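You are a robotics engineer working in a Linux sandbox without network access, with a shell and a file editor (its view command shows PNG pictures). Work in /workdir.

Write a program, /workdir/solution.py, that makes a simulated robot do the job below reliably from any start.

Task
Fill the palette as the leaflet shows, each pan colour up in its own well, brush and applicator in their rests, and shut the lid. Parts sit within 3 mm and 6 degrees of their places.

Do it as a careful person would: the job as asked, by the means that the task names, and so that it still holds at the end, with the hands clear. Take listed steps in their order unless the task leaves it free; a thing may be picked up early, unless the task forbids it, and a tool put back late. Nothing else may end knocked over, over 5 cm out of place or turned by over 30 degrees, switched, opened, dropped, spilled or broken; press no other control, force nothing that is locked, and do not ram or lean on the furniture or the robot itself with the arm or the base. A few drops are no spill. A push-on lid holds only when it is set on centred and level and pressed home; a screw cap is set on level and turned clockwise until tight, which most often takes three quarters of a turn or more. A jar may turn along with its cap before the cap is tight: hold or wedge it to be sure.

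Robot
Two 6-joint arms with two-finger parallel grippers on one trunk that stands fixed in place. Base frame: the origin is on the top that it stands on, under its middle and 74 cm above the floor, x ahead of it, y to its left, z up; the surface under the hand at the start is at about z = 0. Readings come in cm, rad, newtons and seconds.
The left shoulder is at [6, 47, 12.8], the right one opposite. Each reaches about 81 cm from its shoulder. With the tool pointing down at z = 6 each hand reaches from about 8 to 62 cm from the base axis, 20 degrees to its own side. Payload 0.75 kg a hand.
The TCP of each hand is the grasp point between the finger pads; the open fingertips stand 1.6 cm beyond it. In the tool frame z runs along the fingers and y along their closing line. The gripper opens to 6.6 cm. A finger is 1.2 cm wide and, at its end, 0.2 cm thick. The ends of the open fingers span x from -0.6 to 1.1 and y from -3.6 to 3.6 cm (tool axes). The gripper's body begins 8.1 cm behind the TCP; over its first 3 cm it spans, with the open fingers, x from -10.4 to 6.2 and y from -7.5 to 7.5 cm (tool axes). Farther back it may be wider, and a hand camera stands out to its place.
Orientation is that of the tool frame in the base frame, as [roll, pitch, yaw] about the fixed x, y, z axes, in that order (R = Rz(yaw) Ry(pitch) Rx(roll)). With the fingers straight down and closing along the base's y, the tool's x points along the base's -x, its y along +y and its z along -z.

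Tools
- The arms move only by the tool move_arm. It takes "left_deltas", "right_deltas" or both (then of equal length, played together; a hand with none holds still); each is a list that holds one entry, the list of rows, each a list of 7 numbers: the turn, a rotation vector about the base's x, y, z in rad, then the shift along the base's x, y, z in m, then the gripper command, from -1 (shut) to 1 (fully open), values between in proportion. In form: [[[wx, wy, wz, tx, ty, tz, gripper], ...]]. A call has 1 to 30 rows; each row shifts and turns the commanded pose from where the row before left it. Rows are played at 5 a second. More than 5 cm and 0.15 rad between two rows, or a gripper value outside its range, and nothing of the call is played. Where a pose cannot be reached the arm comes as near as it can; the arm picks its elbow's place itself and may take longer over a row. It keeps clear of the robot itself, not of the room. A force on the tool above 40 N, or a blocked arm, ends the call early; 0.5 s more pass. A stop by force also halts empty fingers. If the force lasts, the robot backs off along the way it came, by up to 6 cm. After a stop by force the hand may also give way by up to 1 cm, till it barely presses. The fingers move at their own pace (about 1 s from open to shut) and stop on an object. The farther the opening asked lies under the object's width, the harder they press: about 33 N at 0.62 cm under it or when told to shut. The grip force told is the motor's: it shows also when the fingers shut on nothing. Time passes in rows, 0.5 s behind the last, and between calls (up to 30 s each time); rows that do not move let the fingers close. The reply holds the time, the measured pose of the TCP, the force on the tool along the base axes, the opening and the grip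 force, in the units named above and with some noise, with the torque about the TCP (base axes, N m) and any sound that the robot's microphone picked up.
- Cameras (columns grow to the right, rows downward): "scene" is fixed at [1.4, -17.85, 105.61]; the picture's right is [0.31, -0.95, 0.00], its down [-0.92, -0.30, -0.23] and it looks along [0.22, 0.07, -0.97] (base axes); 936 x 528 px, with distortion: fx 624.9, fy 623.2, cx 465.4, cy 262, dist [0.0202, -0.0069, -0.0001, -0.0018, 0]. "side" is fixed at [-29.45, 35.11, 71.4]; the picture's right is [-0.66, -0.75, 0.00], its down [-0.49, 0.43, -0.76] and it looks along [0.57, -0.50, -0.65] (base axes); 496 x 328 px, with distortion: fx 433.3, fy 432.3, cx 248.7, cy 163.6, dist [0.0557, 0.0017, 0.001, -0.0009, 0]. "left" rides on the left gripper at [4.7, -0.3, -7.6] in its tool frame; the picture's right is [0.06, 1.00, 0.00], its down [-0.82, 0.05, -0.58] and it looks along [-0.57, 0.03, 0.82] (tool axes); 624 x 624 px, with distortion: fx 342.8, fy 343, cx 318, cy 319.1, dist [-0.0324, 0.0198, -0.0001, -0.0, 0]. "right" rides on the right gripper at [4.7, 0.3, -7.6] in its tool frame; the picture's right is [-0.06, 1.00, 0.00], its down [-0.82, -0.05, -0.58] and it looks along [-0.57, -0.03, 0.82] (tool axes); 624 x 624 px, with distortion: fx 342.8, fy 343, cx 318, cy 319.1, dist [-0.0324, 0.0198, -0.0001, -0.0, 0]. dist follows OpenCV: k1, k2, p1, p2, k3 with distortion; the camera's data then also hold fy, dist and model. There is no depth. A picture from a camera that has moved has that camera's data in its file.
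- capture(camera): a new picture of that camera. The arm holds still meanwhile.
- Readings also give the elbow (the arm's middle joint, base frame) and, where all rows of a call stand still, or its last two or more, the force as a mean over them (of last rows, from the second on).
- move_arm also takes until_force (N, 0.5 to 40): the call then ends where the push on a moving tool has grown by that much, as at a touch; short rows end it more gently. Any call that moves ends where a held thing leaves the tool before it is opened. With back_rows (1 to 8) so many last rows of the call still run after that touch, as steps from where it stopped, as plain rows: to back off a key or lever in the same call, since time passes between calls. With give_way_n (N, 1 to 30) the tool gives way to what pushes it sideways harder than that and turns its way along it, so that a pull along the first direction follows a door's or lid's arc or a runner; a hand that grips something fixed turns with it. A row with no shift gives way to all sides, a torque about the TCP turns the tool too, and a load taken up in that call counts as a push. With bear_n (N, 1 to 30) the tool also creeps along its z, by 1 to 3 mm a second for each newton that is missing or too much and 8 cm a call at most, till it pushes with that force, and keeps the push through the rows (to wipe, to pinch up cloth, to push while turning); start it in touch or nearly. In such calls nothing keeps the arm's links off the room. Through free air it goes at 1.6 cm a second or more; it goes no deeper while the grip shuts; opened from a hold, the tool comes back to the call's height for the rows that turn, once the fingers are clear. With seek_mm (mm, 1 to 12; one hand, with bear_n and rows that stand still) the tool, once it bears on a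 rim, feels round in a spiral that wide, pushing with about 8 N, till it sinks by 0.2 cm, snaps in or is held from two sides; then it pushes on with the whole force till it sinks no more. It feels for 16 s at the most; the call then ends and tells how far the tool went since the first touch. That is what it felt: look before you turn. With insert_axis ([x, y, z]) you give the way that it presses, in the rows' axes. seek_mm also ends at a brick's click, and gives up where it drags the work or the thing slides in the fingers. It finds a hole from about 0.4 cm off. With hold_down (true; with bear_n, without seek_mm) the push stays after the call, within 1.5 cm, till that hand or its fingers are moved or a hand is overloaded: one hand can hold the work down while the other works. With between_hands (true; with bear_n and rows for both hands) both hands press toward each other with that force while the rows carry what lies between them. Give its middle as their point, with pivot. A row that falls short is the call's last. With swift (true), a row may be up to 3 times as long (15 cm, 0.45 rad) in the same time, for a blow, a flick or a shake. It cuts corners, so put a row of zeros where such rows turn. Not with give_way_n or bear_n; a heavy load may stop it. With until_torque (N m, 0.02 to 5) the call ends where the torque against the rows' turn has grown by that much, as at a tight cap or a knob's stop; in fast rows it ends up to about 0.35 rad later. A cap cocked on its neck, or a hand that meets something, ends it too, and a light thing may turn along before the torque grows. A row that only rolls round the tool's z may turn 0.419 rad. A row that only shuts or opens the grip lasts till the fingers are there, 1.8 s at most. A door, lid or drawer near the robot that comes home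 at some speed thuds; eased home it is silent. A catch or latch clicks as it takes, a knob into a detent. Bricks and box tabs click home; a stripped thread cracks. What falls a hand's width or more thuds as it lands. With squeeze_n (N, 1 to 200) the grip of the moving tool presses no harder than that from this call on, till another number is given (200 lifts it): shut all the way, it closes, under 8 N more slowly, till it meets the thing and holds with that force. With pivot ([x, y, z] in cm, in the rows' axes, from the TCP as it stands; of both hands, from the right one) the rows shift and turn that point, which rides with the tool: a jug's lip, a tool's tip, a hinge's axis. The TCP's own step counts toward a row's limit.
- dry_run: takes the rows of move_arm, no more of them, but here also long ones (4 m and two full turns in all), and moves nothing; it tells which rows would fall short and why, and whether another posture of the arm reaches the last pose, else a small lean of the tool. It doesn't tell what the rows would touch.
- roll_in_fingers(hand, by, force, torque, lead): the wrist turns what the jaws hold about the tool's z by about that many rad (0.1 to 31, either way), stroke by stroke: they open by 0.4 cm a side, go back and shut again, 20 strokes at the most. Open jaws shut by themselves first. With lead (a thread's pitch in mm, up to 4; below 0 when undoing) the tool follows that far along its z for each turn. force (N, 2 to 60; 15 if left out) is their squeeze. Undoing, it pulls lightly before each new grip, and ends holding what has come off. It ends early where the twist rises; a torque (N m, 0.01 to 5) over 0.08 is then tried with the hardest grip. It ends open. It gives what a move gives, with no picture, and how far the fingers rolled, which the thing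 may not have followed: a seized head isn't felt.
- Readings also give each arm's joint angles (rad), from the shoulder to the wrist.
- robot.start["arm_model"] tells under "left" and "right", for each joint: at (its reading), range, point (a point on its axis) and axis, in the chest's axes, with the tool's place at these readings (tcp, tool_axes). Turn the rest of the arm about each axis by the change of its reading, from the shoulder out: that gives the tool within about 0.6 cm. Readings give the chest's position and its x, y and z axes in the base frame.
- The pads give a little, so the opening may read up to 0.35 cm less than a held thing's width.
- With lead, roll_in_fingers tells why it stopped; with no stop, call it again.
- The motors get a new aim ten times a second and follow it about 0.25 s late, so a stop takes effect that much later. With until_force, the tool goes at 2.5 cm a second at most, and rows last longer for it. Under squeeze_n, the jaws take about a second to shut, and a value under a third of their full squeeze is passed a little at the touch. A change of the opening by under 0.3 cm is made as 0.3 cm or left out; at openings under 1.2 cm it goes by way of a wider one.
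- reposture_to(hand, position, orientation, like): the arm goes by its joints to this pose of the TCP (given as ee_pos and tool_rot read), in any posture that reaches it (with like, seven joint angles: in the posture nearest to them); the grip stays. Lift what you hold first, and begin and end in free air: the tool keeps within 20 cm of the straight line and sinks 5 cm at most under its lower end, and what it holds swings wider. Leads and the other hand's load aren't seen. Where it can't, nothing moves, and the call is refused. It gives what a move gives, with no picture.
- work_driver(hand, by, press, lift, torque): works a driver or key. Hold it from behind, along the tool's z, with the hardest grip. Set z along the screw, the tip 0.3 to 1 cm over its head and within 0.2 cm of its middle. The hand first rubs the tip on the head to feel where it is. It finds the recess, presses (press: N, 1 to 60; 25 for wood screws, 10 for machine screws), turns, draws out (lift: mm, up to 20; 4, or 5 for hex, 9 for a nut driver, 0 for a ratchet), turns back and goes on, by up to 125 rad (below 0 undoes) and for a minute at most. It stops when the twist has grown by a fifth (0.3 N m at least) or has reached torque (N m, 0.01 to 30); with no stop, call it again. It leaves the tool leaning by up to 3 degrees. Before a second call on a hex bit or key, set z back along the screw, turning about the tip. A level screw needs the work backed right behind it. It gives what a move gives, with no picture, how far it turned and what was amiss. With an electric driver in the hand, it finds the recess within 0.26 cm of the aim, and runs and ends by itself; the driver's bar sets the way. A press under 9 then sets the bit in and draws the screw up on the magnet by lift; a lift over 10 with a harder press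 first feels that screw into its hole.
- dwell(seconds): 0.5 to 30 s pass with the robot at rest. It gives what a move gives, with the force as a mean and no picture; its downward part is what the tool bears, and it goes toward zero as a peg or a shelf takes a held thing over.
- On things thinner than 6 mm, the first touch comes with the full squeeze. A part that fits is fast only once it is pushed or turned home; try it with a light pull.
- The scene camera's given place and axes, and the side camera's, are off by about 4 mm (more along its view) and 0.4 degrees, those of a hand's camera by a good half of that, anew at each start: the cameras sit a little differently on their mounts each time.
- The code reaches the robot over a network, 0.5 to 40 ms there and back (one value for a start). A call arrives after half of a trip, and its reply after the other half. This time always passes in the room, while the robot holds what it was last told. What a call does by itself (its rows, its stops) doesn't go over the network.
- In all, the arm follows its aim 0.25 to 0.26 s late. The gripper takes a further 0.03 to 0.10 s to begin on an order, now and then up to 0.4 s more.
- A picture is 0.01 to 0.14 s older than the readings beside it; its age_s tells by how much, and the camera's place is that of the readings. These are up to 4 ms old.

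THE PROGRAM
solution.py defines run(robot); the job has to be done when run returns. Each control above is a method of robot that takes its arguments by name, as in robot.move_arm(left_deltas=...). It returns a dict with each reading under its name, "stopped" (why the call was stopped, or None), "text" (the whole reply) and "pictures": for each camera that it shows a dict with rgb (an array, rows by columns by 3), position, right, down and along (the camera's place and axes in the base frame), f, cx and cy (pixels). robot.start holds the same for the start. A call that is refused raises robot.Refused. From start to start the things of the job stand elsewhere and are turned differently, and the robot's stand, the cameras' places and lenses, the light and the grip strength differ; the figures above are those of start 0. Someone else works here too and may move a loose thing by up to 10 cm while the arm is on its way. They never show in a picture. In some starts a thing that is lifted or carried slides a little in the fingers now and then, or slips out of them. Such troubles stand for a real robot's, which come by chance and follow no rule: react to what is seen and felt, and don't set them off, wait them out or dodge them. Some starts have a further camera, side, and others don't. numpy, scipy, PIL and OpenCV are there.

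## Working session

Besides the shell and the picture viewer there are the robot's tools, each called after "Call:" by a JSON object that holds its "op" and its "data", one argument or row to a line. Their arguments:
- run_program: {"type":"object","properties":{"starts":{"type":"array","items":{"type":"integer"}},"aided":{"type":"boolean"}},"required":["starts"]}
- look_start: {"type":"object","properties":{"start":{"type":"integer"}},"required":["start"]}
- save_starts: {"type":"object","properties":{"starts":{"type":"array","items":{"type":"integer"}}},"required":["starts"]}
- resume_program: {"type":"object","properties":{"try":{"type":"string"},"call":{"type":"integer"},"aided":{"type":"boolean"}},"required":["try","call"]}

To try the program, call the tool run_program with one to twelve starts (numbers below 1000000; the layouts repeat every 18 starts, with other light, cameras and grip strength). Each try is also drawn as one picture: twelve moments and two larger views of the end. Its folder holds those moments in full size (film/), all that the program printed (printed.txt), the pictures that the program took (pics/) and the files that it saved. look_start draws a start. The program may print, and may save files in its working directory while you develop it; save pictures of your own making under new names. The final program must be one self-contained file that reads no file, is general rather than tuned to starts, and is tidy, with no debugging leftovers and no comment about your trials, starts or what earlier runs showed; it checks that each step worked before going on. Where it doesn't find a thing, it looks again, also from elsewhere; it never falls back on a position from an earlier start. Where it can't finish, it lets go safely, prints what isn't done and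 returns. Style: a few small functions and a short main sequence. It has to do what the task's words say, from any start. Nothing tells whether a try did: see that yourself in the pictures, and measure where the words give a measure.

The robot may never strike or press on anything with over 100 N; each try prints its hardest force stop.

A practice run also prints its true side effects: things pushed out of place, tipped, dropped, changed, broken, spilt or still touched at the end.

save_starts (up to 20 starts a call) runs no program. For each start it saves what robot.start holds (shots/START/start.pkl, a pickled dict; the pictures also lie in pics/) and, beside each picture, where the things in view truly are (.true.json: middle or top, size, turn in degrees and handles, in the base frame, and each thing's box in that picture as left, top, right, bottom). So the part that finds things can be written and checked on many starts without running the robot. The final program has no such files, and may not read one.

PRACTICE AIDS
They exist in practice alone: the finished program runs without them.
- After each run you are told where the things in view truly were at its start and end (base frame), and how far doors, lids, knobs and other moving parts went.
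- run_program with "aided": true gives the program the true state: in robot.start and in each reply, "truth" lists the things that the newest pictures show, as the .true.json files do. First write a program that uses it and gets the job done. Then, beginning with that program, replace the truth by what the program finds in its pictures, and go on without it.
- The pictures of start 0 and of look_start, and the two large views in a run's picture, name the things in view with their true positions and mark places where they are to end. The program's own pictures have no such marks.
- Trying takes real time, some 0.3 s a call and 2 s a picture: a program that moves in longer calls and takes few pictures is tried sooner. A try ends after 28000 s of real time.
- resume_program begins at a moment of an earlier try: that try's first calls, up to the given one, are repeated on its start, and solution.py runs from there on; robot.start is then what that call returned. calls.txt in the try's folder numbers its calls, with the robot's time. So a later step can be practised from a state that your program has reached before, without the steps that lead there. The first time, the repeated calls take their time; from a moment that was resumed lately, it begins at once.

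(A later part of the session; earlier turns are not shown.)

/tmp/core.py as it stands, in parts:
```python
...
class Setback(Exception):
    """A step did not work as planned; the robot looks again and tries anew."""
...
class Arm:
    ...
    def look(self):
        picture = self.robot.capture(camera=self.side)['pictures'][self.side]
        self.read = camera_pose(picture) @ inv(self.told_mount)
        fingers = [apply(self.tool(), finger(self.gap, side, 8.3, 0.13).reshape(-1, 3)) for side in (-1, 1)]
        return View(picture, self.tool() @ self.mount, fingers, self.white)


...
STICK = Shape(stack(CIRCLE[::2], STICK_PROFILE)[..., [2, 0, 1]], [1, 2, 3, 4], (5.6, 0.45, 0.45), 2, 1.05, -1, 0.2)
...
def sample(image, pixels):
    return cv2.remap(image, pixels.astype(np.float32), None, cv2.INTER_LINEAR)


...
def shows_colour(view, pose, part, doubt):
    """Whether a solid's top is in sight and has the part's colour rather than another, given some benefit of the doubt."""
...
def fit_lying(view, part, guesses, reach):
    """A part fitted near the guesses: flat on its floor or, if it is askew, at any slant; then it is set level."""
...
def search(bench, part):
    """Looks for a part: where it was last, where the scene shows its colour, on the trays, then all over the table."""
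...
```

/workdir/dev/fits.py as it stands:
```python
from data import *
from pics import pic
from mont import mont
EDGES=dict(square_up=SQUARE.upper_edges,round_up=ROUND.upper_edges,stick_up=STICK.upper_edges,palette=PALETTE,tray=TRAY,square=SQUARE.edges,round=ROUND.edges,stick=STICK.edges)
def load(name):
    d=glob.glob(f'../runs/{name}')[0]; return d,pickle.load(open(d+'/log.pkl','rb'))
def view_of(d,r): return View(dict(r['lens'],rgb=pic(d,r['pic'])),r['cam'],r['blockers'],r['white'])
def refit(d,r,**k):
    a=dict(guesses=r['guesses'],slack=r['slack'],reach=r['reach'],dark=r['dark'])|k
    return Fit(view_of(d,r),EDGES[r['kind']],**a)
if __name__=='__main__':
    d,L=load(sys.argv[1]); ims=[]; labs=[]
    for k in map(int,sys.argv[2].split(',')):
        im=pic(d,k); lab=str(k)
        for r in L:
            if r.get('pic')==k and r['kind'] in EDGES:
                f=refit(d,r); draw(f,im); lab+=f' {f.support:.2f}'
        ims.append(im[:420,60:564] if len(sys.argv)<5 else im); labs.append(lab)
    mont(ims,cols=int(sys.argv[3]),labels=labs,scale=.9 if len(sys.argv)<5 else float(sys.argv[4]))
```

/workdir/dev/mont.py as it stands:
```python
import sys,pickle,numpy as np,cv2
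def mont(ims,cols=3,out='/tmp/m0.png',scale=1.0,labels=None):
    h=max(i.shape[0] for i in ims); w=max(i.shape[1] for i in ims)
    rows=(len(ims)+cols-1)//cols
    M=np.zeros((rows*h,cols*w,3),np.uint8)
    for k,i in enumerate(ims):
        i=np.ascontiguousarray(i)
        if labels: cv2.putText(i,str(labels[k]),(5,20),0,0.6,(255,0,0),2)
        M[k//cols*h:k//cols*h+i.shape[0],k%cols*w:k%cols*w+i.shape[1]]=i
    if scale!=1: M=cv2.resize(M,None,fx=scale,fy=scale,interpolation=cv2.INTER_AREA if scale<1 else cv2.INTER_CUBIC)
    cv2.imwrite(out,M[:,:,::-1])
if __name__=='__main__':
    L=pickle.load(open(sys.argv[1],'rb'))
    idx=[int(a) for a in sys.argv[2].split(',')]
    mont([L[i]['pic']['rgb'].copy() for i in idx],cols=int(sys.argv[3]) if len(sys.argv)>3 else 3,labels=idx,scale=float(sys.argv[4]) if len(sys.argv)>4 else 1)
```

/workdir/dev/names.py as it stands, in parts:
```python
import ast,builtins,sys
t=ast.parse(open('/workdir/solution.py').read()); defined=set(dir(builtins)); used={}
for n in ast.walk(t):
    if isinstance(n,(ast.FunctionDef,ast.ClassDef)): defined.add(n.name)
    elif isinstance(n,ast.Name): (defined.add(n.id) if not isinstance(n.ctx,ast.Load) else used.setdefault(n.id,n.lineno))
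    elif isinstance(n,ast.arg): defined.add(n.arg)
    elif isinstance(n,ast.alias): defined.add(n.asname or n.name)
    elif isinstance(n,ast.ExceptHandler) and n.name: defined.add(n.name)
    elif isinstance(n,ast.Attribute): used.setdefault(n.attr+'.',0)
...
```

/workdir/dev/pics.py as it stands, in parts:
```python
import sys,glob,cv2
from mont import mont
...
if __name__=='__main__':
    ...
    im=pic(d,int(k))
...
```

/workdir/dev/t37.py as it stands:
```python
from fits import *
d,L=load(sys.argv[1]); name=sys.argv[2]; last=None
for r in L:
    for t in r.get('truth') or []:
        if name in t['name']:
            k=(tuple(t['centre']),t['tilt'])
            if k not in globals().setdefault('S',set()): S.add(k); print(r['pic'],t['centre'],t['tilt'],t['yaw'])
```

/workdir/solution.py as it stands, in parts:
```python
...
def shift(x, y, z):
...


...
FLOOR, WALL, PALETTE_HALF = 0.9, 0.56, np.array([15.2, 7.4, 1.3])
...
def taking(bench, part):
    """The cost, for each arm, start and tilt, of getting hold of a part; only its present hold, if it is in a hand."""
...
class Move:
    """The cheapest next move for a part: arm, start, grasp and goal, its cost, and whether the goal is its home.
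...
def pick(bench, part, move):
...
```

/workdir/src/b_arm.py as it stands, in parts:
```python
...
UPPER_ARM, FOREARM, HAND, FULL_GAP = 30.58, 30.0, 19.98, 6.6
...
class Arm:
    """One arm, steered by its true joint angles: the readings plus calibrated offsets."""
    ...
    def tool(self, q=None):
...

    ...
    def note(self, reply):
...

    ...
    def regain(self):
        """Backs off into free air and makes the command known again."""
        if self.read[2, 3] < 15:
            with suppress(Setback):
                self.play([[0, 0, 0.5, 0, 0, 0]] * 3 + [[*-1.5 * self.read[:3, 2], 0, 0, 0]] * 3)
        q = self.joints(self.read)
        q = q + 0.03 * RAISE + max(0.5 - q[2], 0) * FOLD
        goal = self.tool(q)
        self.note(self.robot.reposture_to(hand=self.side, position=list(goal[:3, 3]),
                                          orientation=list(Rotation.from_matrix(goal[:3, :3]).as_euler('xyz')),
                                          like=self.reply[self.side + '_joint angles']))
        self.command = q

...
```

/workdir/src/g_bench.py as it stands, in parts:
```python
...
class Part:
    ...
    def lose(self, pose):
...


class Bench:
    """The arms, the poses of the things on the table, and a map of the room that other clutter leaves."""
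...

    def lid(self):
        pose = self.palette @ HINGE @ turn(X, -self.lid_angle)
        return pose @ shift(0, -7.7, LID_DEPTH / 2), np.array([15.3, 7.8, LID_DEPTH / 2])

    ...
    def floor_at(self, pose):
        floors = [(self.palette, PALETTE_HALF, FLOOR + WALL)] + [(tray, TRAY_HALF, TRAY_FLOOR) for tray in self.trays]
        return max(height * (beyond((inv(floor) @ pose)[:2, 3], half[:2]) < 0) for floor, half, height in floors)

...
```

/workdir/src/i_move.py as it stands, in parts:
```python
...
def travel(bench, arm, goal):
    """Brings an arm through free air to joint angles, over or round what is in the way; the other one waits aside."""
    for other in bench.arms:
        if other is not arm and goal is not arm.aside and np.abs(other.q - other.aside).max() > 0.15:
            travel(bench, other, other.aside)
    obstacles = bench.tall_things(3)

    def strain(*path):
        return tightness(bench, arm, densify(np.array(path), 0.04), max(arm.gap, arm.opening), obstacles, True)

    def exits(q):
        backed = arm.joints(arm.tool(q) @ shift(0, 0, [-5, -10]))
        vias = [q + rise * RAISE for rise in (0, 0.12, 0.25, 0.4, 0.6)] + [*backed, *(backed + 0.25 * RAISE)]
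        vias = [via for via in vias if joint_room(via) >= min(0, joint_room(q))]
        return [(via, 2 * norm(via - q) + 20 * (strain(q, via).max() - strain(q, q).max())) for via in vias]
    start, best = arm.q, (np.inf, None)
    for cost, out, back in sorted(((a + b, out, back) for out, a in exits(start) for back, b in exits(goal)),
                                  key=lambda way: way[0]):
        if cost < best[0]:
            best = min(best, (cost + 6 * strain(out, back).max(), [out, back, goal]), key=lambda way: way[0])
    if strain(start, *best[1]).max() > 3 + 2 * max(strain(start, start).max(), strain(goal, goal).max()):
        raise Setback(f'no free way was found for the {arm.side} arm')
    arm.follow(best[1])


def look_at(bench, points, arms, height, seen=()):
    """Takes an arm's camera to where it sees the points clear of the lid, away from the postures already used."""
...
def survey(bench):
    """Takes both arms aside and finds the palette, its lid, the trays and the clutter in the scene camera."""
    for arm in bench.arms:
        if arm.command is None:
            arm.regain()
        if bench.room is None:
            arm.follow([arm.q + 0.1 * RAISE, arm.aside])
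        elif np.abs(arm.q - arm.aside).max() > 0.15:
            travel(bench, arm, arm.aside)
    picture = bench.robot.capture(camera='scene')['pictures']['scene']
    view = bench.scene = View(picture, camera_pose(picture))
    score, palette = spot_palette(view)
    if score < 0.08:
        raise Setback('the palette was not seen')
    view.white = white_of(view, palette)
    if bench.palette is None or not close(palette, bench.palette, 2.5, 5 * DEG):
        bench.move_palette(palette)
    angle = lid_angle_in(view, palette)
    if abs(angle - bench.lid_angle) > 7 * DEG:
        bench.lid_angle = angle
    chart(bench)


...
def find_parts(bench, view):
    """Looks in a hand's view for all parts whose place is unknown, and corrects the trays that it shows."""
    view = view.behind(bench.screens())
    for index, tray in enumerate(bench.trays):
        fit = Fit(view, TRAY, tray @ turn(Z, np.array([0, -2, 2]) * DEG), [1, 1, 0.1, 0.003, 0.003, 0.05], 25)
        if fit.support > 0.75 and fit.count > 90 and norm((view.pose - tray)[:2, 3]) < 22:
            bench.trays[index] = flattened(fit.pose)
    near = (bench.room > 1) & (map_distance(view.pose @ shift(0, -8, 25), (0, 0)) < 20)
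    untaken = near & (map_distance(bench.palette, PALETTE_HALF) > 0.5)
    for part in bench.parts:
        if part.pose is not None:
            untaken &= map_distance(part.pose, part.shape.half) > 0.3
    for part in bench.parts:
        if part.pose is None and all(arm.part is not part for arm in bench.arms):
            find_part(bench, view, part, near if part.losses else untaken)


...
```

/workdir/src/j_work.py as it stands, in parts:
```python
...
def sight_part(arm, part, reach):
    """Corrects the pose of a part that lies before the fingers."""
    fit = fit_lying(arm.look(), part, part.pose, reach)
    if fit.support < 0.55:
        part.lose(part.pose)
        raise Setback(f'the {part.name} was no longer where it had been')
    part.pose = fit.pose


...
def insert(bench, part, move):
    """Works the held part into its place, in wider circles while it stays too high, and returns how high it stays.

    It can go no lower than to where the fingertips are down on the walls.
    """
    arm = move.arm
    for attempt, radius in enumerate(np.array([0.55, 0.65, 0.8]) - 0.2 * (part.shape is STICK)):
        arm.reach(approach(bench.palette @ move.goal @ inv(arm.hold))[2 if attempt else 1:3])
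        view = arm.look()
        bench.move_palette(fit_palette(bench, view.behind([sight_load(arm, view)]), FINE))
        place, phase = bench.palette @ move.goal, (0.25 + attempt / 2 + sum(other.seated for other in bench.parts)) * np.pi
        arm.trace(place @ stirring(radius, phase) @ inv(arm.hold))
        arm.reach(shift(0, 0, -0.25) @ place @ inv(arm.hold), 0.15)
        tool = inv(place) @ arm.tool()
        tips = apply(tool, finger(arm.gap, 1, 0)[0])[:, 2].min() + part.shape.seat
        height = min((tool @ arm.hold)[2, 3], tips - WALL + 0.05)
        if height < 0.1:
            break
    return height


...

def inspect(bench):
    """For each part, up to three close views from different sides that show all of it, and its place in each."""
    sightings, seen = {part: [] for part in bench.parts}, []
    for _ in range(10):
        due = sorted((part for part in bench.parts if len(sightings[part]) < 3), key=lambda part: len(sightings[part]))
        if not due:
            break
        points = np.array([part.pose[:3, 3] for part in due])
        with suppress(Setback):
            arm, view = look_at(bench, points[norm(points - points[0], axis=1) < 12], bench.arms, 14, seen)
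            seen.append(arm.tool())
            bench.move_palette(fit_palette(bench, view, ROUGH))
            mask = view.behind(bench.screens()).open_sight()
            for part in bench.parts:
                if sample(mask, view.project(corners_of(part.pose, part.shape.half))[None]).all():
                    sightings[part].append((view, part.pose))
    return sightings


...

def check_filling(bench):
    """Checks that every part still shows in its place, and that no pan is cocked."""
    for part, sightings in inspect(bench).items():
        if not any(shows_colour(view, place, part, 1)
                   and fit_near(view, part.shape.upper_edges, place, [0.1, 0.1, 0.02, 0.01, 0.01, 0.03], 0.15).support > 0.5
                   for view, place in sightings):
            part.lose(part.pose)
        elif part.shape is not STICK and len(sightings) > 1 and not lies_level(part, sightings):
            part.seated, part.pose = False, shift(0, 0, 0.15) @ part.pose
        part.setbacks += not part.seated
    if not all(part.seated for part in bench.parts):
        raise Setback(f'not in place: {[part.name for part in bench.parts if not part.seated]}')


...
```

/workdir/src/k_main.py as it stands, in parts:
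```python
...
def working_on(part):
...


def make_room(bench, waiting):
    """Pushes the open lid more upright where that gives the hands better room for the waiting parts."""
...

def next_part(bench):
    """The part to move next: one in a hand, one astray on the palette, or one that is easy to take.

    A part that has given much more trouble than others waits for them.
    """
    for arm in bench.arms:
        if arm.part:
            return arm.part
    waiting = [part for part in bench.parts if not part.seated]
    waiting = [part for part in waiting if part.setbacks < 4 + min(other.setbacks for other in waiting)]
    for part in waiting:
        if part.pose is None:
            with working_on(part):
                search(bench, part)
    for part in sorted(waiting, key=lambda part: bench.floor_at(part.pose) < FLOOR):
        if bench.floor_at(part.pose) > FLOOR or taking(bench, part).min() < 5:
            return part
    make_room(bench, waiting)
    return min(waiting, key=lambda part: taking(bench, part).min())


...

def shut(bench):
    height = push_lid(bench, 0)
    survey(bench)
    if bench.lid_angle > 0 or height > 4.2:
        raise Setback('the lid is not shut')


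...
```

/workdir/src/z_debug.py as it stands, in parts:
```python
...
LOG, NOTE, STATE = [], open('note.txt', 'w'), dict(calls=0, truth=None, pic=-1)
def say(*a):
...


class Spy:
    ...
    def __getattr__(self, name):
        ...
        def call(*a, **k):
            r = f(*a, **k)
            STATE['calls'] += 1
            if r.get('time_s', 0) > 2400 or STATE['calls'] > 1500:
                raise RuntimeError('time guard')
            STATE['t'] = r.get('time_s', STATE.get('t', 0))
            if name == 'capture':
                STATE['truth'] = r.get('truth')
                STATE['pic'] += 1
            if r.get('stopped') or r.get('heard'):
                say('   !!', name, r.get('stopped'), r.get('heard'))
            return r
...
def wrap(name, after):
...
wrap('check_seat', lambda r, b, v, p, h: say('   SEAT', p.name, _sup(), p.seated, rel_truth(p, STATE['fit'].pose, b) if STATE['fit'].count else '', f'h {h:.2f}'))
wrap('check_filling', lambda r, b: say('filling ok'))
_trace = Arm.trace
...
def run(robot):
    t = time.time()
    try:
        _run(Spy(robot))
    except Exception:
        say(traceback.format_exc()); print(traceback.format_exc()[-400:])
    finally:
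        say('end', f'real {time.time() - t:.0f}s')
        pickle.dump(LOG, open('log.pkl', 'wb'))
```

View /tmp/m0.png

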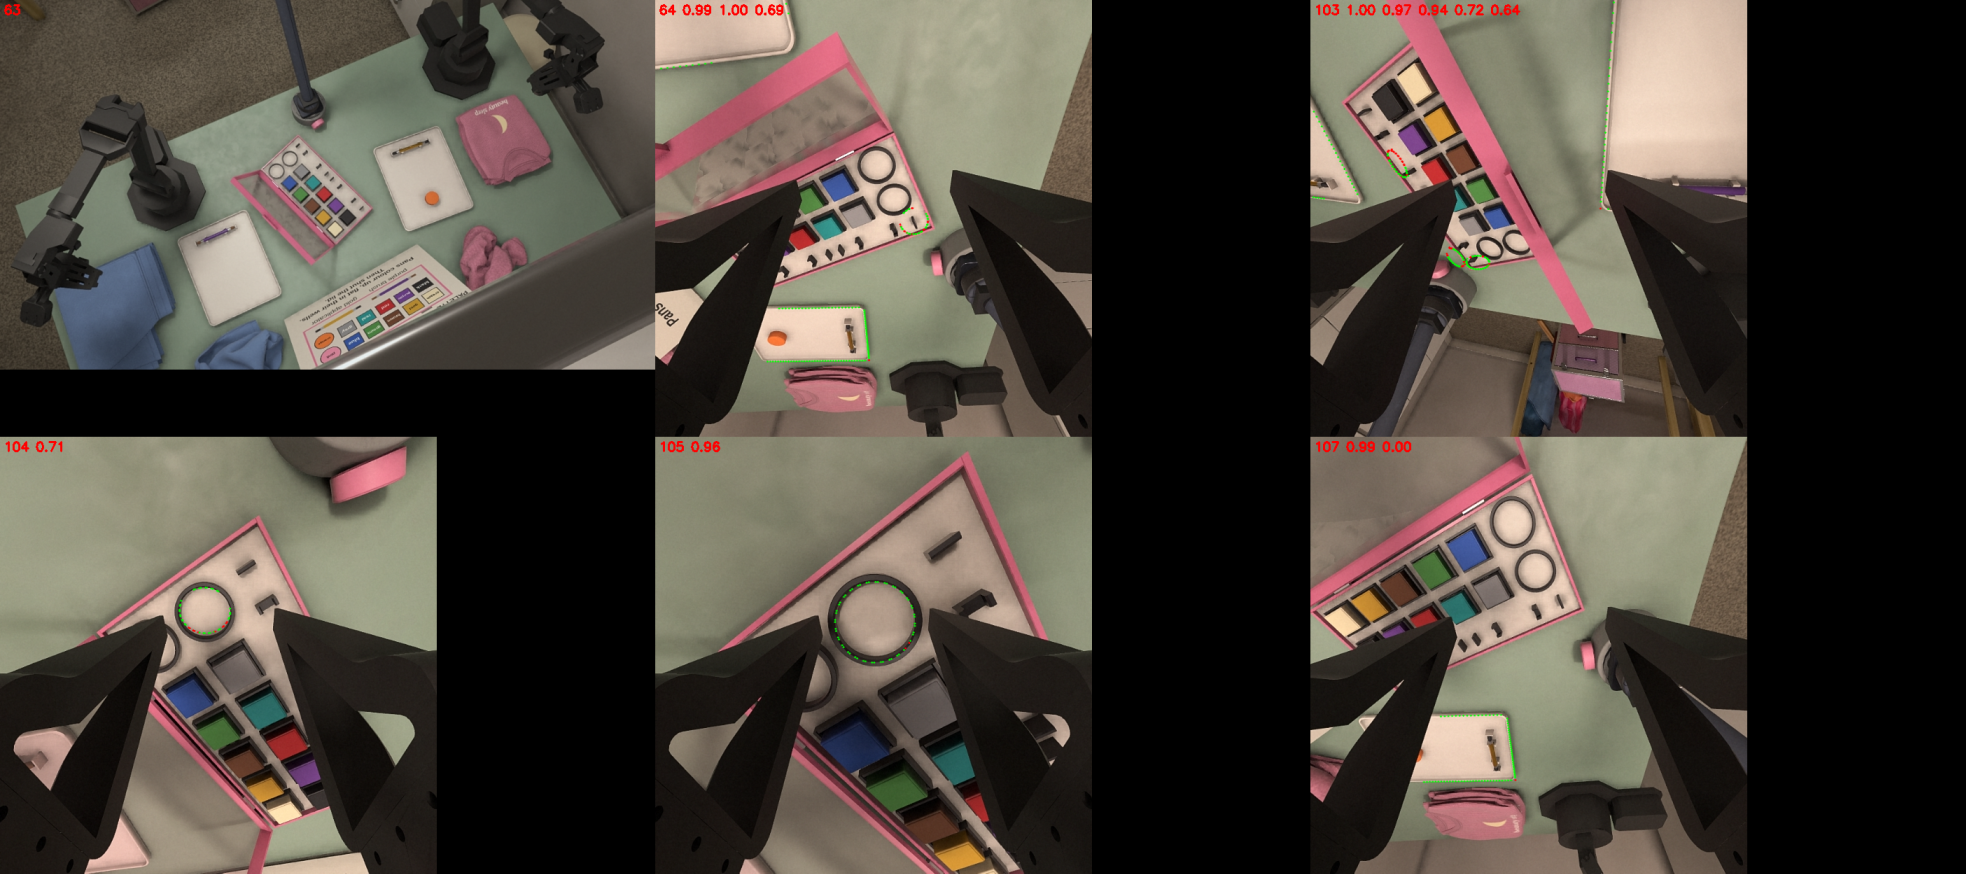

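```bash
cd /workdir; grep -c "MOVE" runs/0[12]*/note.txt | wc -l; for f in $(grep -l -E "left the tool|no longer in the hand" runs/0[12]*/note.txt); do echo "== $f"; grep -v -E "reach err|crept|circled|stirred" $f | grep -B3 -E "!!.*left the tool|sight_load SETBACK" | cut -c1-150; done
```

```text
56
== runs/014_start1/note.txt
p72   444s    load sup 1.00/49 [0.33 0.01 1.5 ] pitch 4.1 gap 2.91
p73   448s    load sup 0.95/46 [0.33 0.02 1.51] pitch 4.0 gap 2.91
p73   454s    put SETBACK the green did not go down into its place
p73   458s    !! move_arm stopped in row 15 (left hand): the held thing left the tool; the commanded pose is now the measured one thud
== runs/018_start0/note.txt
p121   832s MOVE grey right tilt 0 cost 2.1 home 0.0s
p122   837s    sight sup 0.75/33 [-0.49  0.39  0.48]
p123   839s    sight sup 0.80/35 [-0.63  0.57  0.51]
p123   845s    !! move_arm stopped in row 7 (right hand): the held thing left the tool; the commanded pose is now the measured one None
== runs/020_start2/note.txt
p32   254s    palette sup 0.81/297 [-0.04 -0.03 -0.02  0.08 -0.11 -0.17] mine [0.01 0.22 1.46] true [0.11 0.09 1.5 ] tilt 0 yaw 0
p33   263s T A red left IN  [-0.1  -0.05 -0.  ] 0 mine [ 0.11 -0.06 -0.02] F [1.0, -1.3, 2.9] 2.93 o [-0.02 -0.09  0.05] err [ 0.13  0.1  -0.04] tilt0
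p33   263s    palette sup 0.72/192 [ 0.02  0.   -0.   -0.08  0.07  0.13] mine [-0.03  0.11 -0.03] true [ 0.05 -0.1  -0.  ] tilt 0 yaw 0
p33   271s    !! move_arm stopped in row 5 (left hand): the held thing left the tool; the commanded pose is now the measured one None
== runs/020_start7/note.txt
p54   399s    palette sup 0.82/287 [ 0.02  0.02 -0.01  0.02 -0.08 -0.17] mine [-0.03  0.01  1.12] true [-0.   -0.03  1.2 ] tilt 0 yaw 0
p55   409s T B red right IN  [-0.03  0.   -0.  ] 0 mine [-0.08  0.18 -0.12] F [-2.0, -2.5, 7.8] 2.92 o [-0.09 -0.04 -0.  ] err [ 0.04  0.03 -0.08] til
p55   409s    palette sup 0.59/177 [-0.17 -0.21  0.   -0.01  0.07 -0.2 ] mine [ 0.02  0.09 -0.13] true [-0.   -0.03 -0.  ] tilt 0 yaw 0
p55   415s    !! move_arm stopped in row 4 (right hand): the held thing left the tool; the commanded pose is now the measured one None
== runs/021_start2/note.txt
p20   151s    palette sup 0.84/290 [-0.01  0.02 -0.02  0.06 -0.01 -0.11] mine [-0.05  0.6   1.53] true [-0.03  0.46  1.6 ] tilt 14 yaw 0
p21   160s T E teal left IN  [-0.05  0.09 -0.  ] 0 mine [ 0.04 -0.01  0.11] F [2.8, -7.2, 7.8] 2.93 o [-0.08  0.04 -0.04] err [ 0.14  0.02 -0.07] tilt
p21   160s    palette sup 0.84/245 [ 0.02 -0.    0.03 -0.06  0.02  0.03] mine [-0.47  0.08  0.1 ] true [-0.09 -0.05 -0.  ] tilt 0 yaw 0
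p21   167s    !! move_arm stopped in row 6 (left hand): the held thing left the tool; the commanded pose is now the measured one None
--
p66   504s    palette sup 0.81/291 [ 0.02 -0.04 -0.02  0.1   0.04  0.12] mine [0.02 0.17 1.52] true [-0.02 -0.07  1.6 ] tilt 0 yaw 0
p67   513s T D gold left IN  [-0.07  0.02 -0.  ] 0 mine [ 0.01 -0.06  0.22] F [-0.9, 1.4, 1.4] 2.93 o [-0.06 -0.02  0.12] err [ 0.23 -0.04 -0.08] tilt
p67   513s    palette sup 0.60/163 [-0.   -0.11  0.   -0.11 -0.    0.42] mine [0.06 0.18 0.08] true [-0.02 -0.07 -0.  ] tilt 0 yaw 0
p67   519s    !! move_arm stopped in row 5 (left hand): the held thing left the tool; the commanded pose is now the measured one None
== runs/021_start3/note.txt
p70   539s MOVE gold left tilt -40 cost inf home 0.1s
p71   548s    sight sup 0.80/35 [-0.51  0.11 -0.19]
p72   550s    sight sup 0.73/32 [-0.48  0.04 -0.17]
p73   564s    sight_load SETBACK the gold is no longer in the hand
== runs/023_start6/note.txt
p62   462s    sight sup 1.00/53 [-0.61  0.13 -0.18]
p63   477s    load sup 1.00/47 [0.42 0.01 1.59] pitch 10.7 gap 2.92
p63   477s    palette sup 0.93/381 [-0.07 -0.42 -0.14  0.5   0.15 -0.4 ] mine [0.21 1.75 7.36] true [0.27 1.78 7.4 ] tilt 1 yaw 0
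p64   479s    sight_load SETBACK the red is no longer in the hand
p64   479s    put SETBACK the red is no longer in the hand
p64   480s    !! move_arm stopped in row 1 (left hand): the held thing left the tool; the commanded pose is now the measured one None
== runs/025_start39/note.txt
p64   477s MOVE orange left tilt -20 cost 3.7 home 0.1s
p65   485s    sight sup 1.00/56 [-0.69 -0.02 -0.09]
p66   488s    sight sup 1.00/56 [-0.68 -0.07 -0.1 ]
p66   505s    !! move_arm stopped in row 13 (left hand): the held thing left the tool; the commanded pose is now the measured one None
--
p84   644s    palette sup 1.00/157 [ 0.    0.16 -0.01  0.28  0.05  0.18] mine [-2.26 -0.12  7.3 ] true [-2.3  -0.28  7.45] tilt 28 yaw -1
p85   646s    load sup 0.71/68 [ 0.62 -0.02  2.09] pitch 19.3 gap 0.67
p85   646s    palette sup 0.91/87 [-0.08 -0.03  0.03 -0.03  0.14  0.17] mine [-0.2   0.02  1.45] true [-0.31 -0.12  1.75] tilt 28 yaw 0
p85   651s    !! move_arm stopped in row 18 (right hand): the held thing left the tool; the commanded pose is now the measured one None
== runs/025_start41/note.txt
p12    85s MOVE cream right tilt -20 cost 2.9 home 0.0s
p13    89s    sight sup 1.00/36 [ 0.22  0.06 -0.13]
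p14    91s    sight sup 0.94/34 [ 0.23  0.03 -0.25]
p14   104s    !! move_arm stopped in row 30 (right hand): the held thing left the tool; the commanded pose is now the measured one thud
== runs/025_start42/note.txt
p91   722s MOVE applicator right tilt 20 cost 9.6 home 2.9s
p92   735s    sight sup 0.73/77 [-0.87 -0.26  0.21]
p93   737s    sight sup 0.59/56 [-0.86 -0.23  0.19]
p93   742s    !! move_arm stopped in row 1 (right hand): the held thing left the tool; the commanded pose is now the measured one None
== runs/027_start55/note.txt
p39   306s    sight sup 0.91/40 [-0.6  -0.14 -0.17]
p40   318s    load sup 0.95/51 [ 0.14 -0.01  1.98] pitch 1.0 gap 2.93
p40   318s    palette sup 0.97/317 [-0.05  0.11  0.03 -0.    0.12  0.17] mine [-0.02  0.25  6.97] true [-0.04  0.27  7.2 ] tilt 4 yaw 0
p40   321s    !! move_arm stopped in row 5 (right hand): the held thing left the tool; the commanded pose is now the measured one None
== runs/027_start56/note.txt
p60   460s MOVE pink right tilt -10 cost 1.8 home 0.1s
p61   464s    sight sup 1.00/56 [ 0.47  0.31 -0.1 ]
p62   466s    sight sup 0.97/62 [ 0.45  0.3  -0.05]
p62   476s    !! move_arm stopped in row 12 (right hand): the held thing left the tool; the commanded pose is now the measured one thud
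```

```bash
cd /workdir; dev/pd t37.py 027_start55 square | awk '$1>=40' | grep -v ", 1.7\] [01] " | head -30;  dev/pd fits.py 027_start55 42,43,44,73,74,75,119,120,121,131,132,176 4 0.6
```

```text
40 [38.1, -15.8, 8.9] 4 5.0
79 [33.4, -13.2, 8.2] 1 95.0
80 [33.3, -15.7, 3.1] 1 95.0
84 [28.7, -12.9, 8.5] 1 95.0
85 [28.8, -15.9, 3.0] 0 95.0
89 [23.7, -13.5, 8.4] 0 5.0
90 [24.3, -16.3, 3.2] 0 5.0
94 [20.0, -17.0, 9.4] 0 -84.0
95 [19.6, -17.0, 3.2] 0 -84.0
179 [37.7, -15.2, 8.8] 2 94.0
180 [37.6, -14.9, 2.9] 3 95.0
```

View /tmp/m0.png

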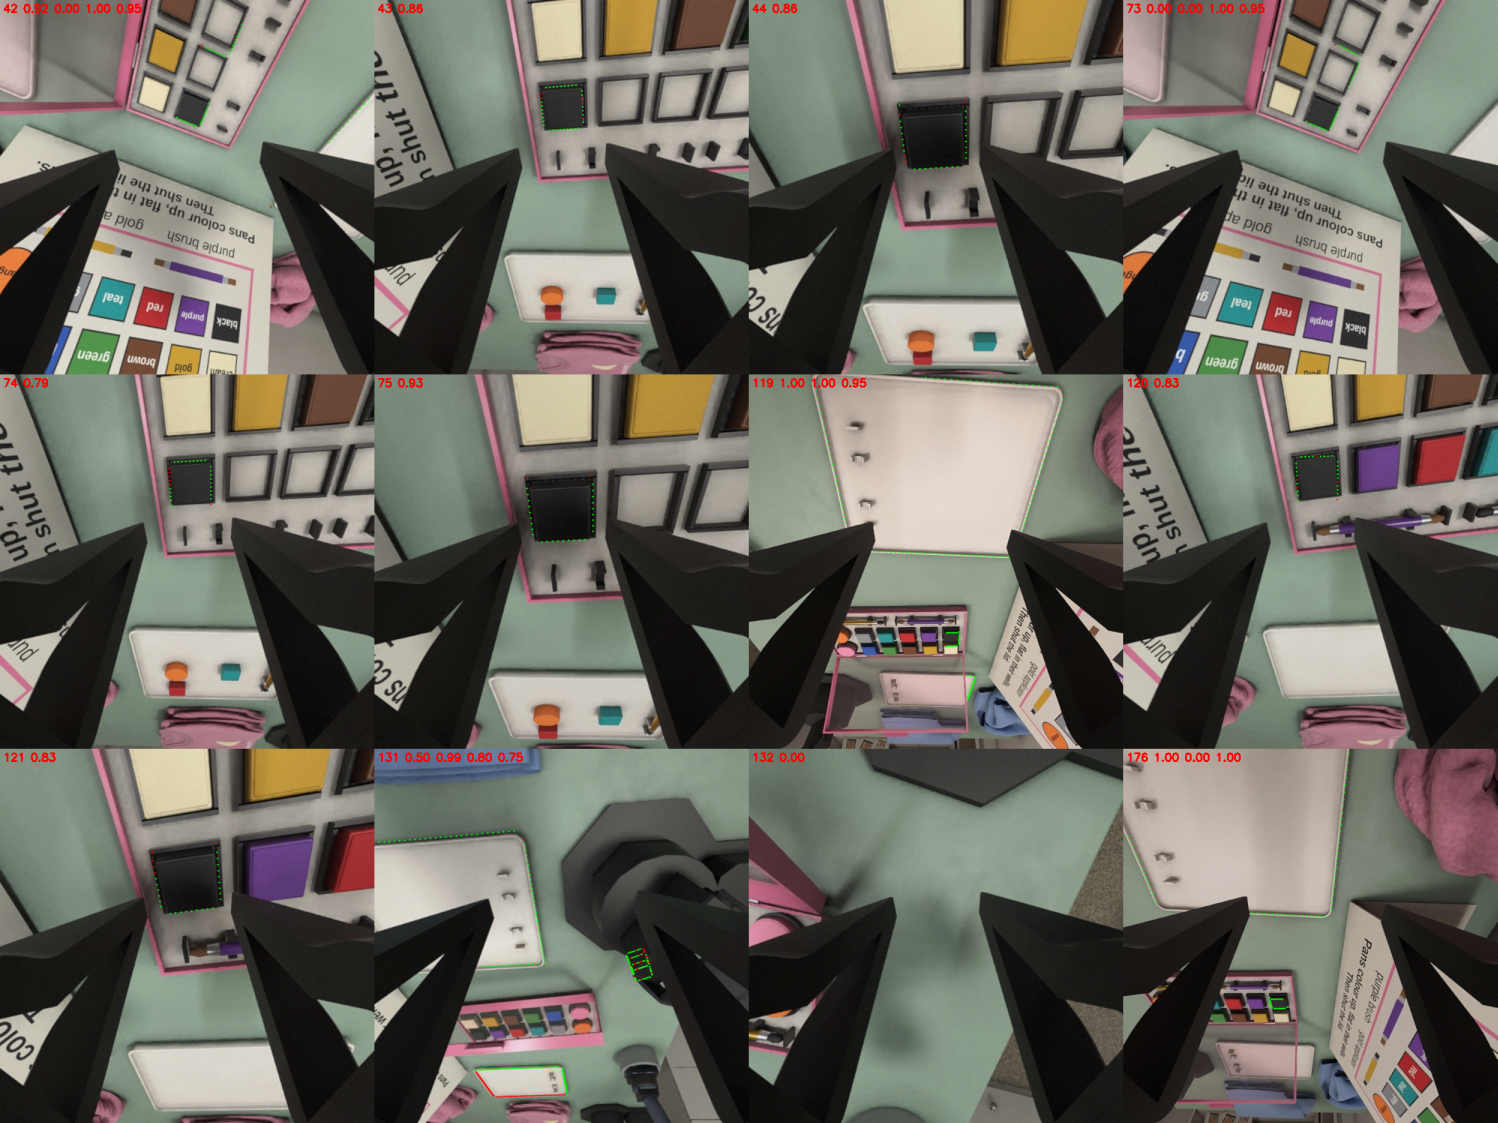

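```bash
cd /workdir; python - <<'EOF'
p='src/j_work.py'; s=open(p).read()
s=s.replace('''    fit = fit_lying(arm.look(), part, part.pose, reach)
    if fit.support < 0.55:
''','''    view = arm.look()
    fit = fit_lying(view, part, part.pose, reach)
    if fit.support < 0.55 or reach > 1 and not shows_colour(view, fit.pose, part, 1):
''')
s=s.replace('''def inspect(bench):''','''def inspect(bench, parts):''')
s=s.replace("{part: [] for part in bench.parts}, []","{part: [] for part in parts}, []")
s=s.replace("due = sorted((part for part in bench.parts if","due = sorted((part for part in parts if")
s=s.replace('''            for part in bench.parts:
                if sample(mask''','''            for part in parts:
                if sample(mask''')
s=s.replace('''def check_filling(bench):
    """Checks that every part still shows in its place, and that no pan is cocked."""
    for part, sightings in inspect(bench).items():''','''def check_places(bench, parts):
    """Checks that these parts show in their places, and that no pan is cocked."""
    for part, sightings in inspect(bench, parts).items():''')
s=s.replace('''    if not all(part.seated for part in bench.parts):
        raise Setback(f'not in place: {[part.name for part in bench.parts if not part.seated]}')''','''    if not all(part.seated for part in parts):
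        raise Setback(f'not in place: {[part.name for part in parts if not part.seated]}')''')
open(p,'w').write(s)
p='src/k_main.py'; s=open(p).read()
s=s.replace('''def next_part(bench):''','''def locate(bench, part):
    """Finds a part; a pan that has fallen into its own well may stay there if it lies level."""
    with working_on(part):
        search(bench, part)
    if part.shape is not STICK and norm((bench.palette @ part.home - part.pose)[:2, 3]) < 1.2:
        part.seated, part.pose = True, bench.palette @ part.home
        check_places(bench, [part])


def next_part(bench):''')
open(p,'w').write(s)
EOF
sed -n 1,75p src/k_main.py | grep -n "" | sed -n 25,70p
```

```text
25:    """Finds a part; a pan that has fallen into its own well may stay there if it lies level."""
26:    with working_on(part):
27:        search(bench, part)
28:    if part.shape is not STICK and norm((bench.palette @ part.home - part.pose)[:2, 3]) < 1.2:
29:        part.seated, part.pose = True, bench.palette @ part.home
30:        check_places(bench, [part])
31:
32:
33:def next_part(bench):
34:    """The part to move next: one in a hand, one astray on the palette, or one that is easy to take.
35:
36:    A part that has given much more trouble than others waits for them.
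37:    """
38:    for arm in bench.arms:
39:        if arm.part:
40:            return arm.part
41:    waiting = [part for part in bench.parts if not part.seated]
42:    waiting = [part for part in waiting if part.setbacks < 4 + min(other.setbacks for other in waiting)]
43:    for part in waiting:
44:        if part.pose is None:
45:            with working_on(part):
46:                search(bench, part)
47:    for part in sorted(waiting, key=lambda part: bench.floor_at(part.pose) < FLOOR):
48:        if bench.floor_at(part.pose) > FLOOR or taking(bench, part).min() < 5:
49:            return part
50:    make_room(bench, waiting)
51:    return min(waiting, key=lambda part: taking(bench, part).min())
52:
53:
54:def fill(bench):
55:    for _ in range(60):
56:        if all(part.seated for part in bench.parts):
57:            return check_filling(bench)
58:        part = next_part(bench)
59:        with working_on(part):
60:            move = Move(bench, part)
61:            if not np.isfinite(move.cost):
62:                if part.setbacks > 2 and part.pose is not None:
63:                    part.lose(part.pose)
64:                part.pose = None
65:                raise Setback(f'no way was found to take the {part.name} to its place')
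66:            if not move.arm.part:
67:                pick(bench, part, move)
68:            put(bench, part, move)
69:    raise Setback('the parts have been moved too often')
70:
```

```bash
cd /workdir; python - <<'EOF'
p='src/k_main.py'; s=open(p).read()
a=s.index('def locate'); b=s.index('def shut')
s=s[:a]+'''def next_part(bench, waiting):
    """The part to attend to: one in a hand, one that is missing or astray on the palette, or one that is easy to take.

    A part that has given much more trouble than others waits for them.
    """
    waiting = [part for part in waiting if part.setbacks < 4 + min(other.setbacks for other in waiting)]
    for part in [arm.part for arm in bench.arms if arm.part] + [part for part in waiting if part.pose is None]:
        return part
    for part in sorted(waiting, key=lambda part: bench.floor_at(part.pose) < FLOOR):
        if bench.floor_at(part.pose) > FLOOR or taking(bench, part).min() < 5:
            return part
    make_room(bench, waiting)
    return min(waiting, key=lambda part: taking(bench, part).min())


def locate(bench, part):
    """Finds a part; a pan that has fallen into its own well may stay there if it lies level."""
    search(bench, part)
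    if part.shape is not STICK and norm((bench.palette @ part.home - part.pose)[:2, 3]) < 1.2:
        part.seated, part.pose = True, bench.palette @ part.home
        check_places(bench, [part])


def advance(bench, part):
    """Brings a part home, or one move nearer to it."""
    move = Move(bench, part)
    if not np.isfinite(move.cost):
        if part.setbacks > 2 and part.pose is not None:
            part.lose(part.pose)
        part.pose = None
        raise Setback(f'no way was found to take the {part.name} to its place')
    if not move.arm.part:
        pick(bench, part, move)
    put(bench, part, move)


def fill(bench):
    for _ in range(80):
        waiting = [part for part in bench.parts if not part.seated]
        if not waiting:
            return check_places(bench, bench.parts)
        part = next_part(bench, waiting)
        with working_on(part):
            (locate if bench.misses(part) else advance)(bench, part)
    raise Setback('the parts have been moved too often')


'''+s[b:]
s=s.replace('''        if arm.command is None:
            arm.regain()
''','''        arm.regain()
''')
open(p,'w').write(s)
p='src/g_bench.py'; s=open(p).read()
s=s.replace('''    def lid(self):''','''    def misses(self, part):
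        return part.pose is None and all(arm.part is not part for arm in self.arms)

    def lid(self):''')
s=s.replace("FLOOR + WALL)] + [","FLOOR + WALL / 2)] + [")
open(p,'w').write(s)
p='src/i_move.py'; s=open(p).read()
s=s.replace("if part.pose is None and all(arm.part is not part for arm in bench.arms):","if bench.misses(part):")
s=s.replace('''        if arm.command is None:
            arm.regain()
''','''        arm.regain()
''')
s=s.replace('''    for other in bench.arms:
        if other is not arm and''','''    for other in bench.arms:
        other.regain()
        if other is not arm and''')
open(p,'w').write(s)
p='src/b_arm.py'; s=open(p).read()
s=s.replace('''        """Backs off into free air and makes the command known again."""
''','''        """If the command is unknown, backs off into free air and makes it known again."""
        if self.command is not None:
            return
''')
open(p,'w').write(s)
p='src/z_debug.py'; s=open(p).read()
s=s.replace("wrap('check_filling', lambda r, b: say('filling ok'))","wrap('check_places', lambda r, b, ps: say('filling ok' if len(ps) > 1 else 'fell home'))")
s=s.replace("raise RuntimeError('time guard')","raise KeyboardInterrupt('time guard')").replace("    except Exception:","    except BaseException:")
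open(p,'w').write(s)
EOF
cat > dev/x_drop.py <<'EOF'


RNG = np.random.default_rng()
_put, _play = put, Arm.play
def _pl(self, rows, **o):
    if STATE.get('drop') is self and len(rows) > 6:
        STATE['drop'] = None
        k = RNG.integers(2, len(rows) - 2)
        rows = np.array(rows[:k + 2], float)
        gaps = np.where(np.arange(len(rows)) < k, 0, 5.0)
        rows = [[*row[3:], *(row[:3] / 100), 2 * g / FULL_GAP - 1] for row, g in zip(rows, gaps)]
        first = len(rows) % 30
        for a, b in [(0, first)] * int(first > 0) + [(i, i + 30) for i in range(first, len(rows), 30)]:
            self.note(self.robot.move_arm(**{self.side + '_deltas': [rows[a:b]]}))
        self.opening, self.command = 5.0, None
        raise Setback('dropped on purpose')
    return _play(self, rows, **o)
Arm.play = _pl

def put(bench, part, move):
    arm = move.arm
    STATE['drop'] = arm
    try:
        _put(bench, part, move)
    except Setback as e:
        if 'purpose' not in str(e):
            raise
        at = arm.tool() @ arm.hold
        arm.part = None
        arm.regain()
        r = bench.robot.capture(camera='scene')
        with suppress(Setback):
            _, view = look_at(bench, np.array([[*at[:2, 3], 1]]), [arm], 20)
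            LOG.append(dict(kind='drop', name=part.name, at=at, pic=STATE['pic'], lens={k: v for k, v in view.picture.items() if k != 'rgb'}, cam=view.pose, white=view.white,
                            blockers=view.blockers, truth=STATE['truth'], scene=r['truth'], palette=bench.palette, lid=bench.lid_angle))
        say('DROP', part.name, at[:3, 3], 'tilt', np.degrees(np.arccos(at[2, 2])).round())
        part.seated, part.pose, part.gone = True, shift(0, 0, -50), True

def _mp(self, pose):
    self.palette = pose
Bench.move_palette = _mp
def check_places(bench, parts):
    pass
def shut(bench):
    pass
EOF
python dev/names.py; dev/build; cat dev/x_drop.py >> solution.py
```

```text
undefined [] unused []
1634 solution.py
```

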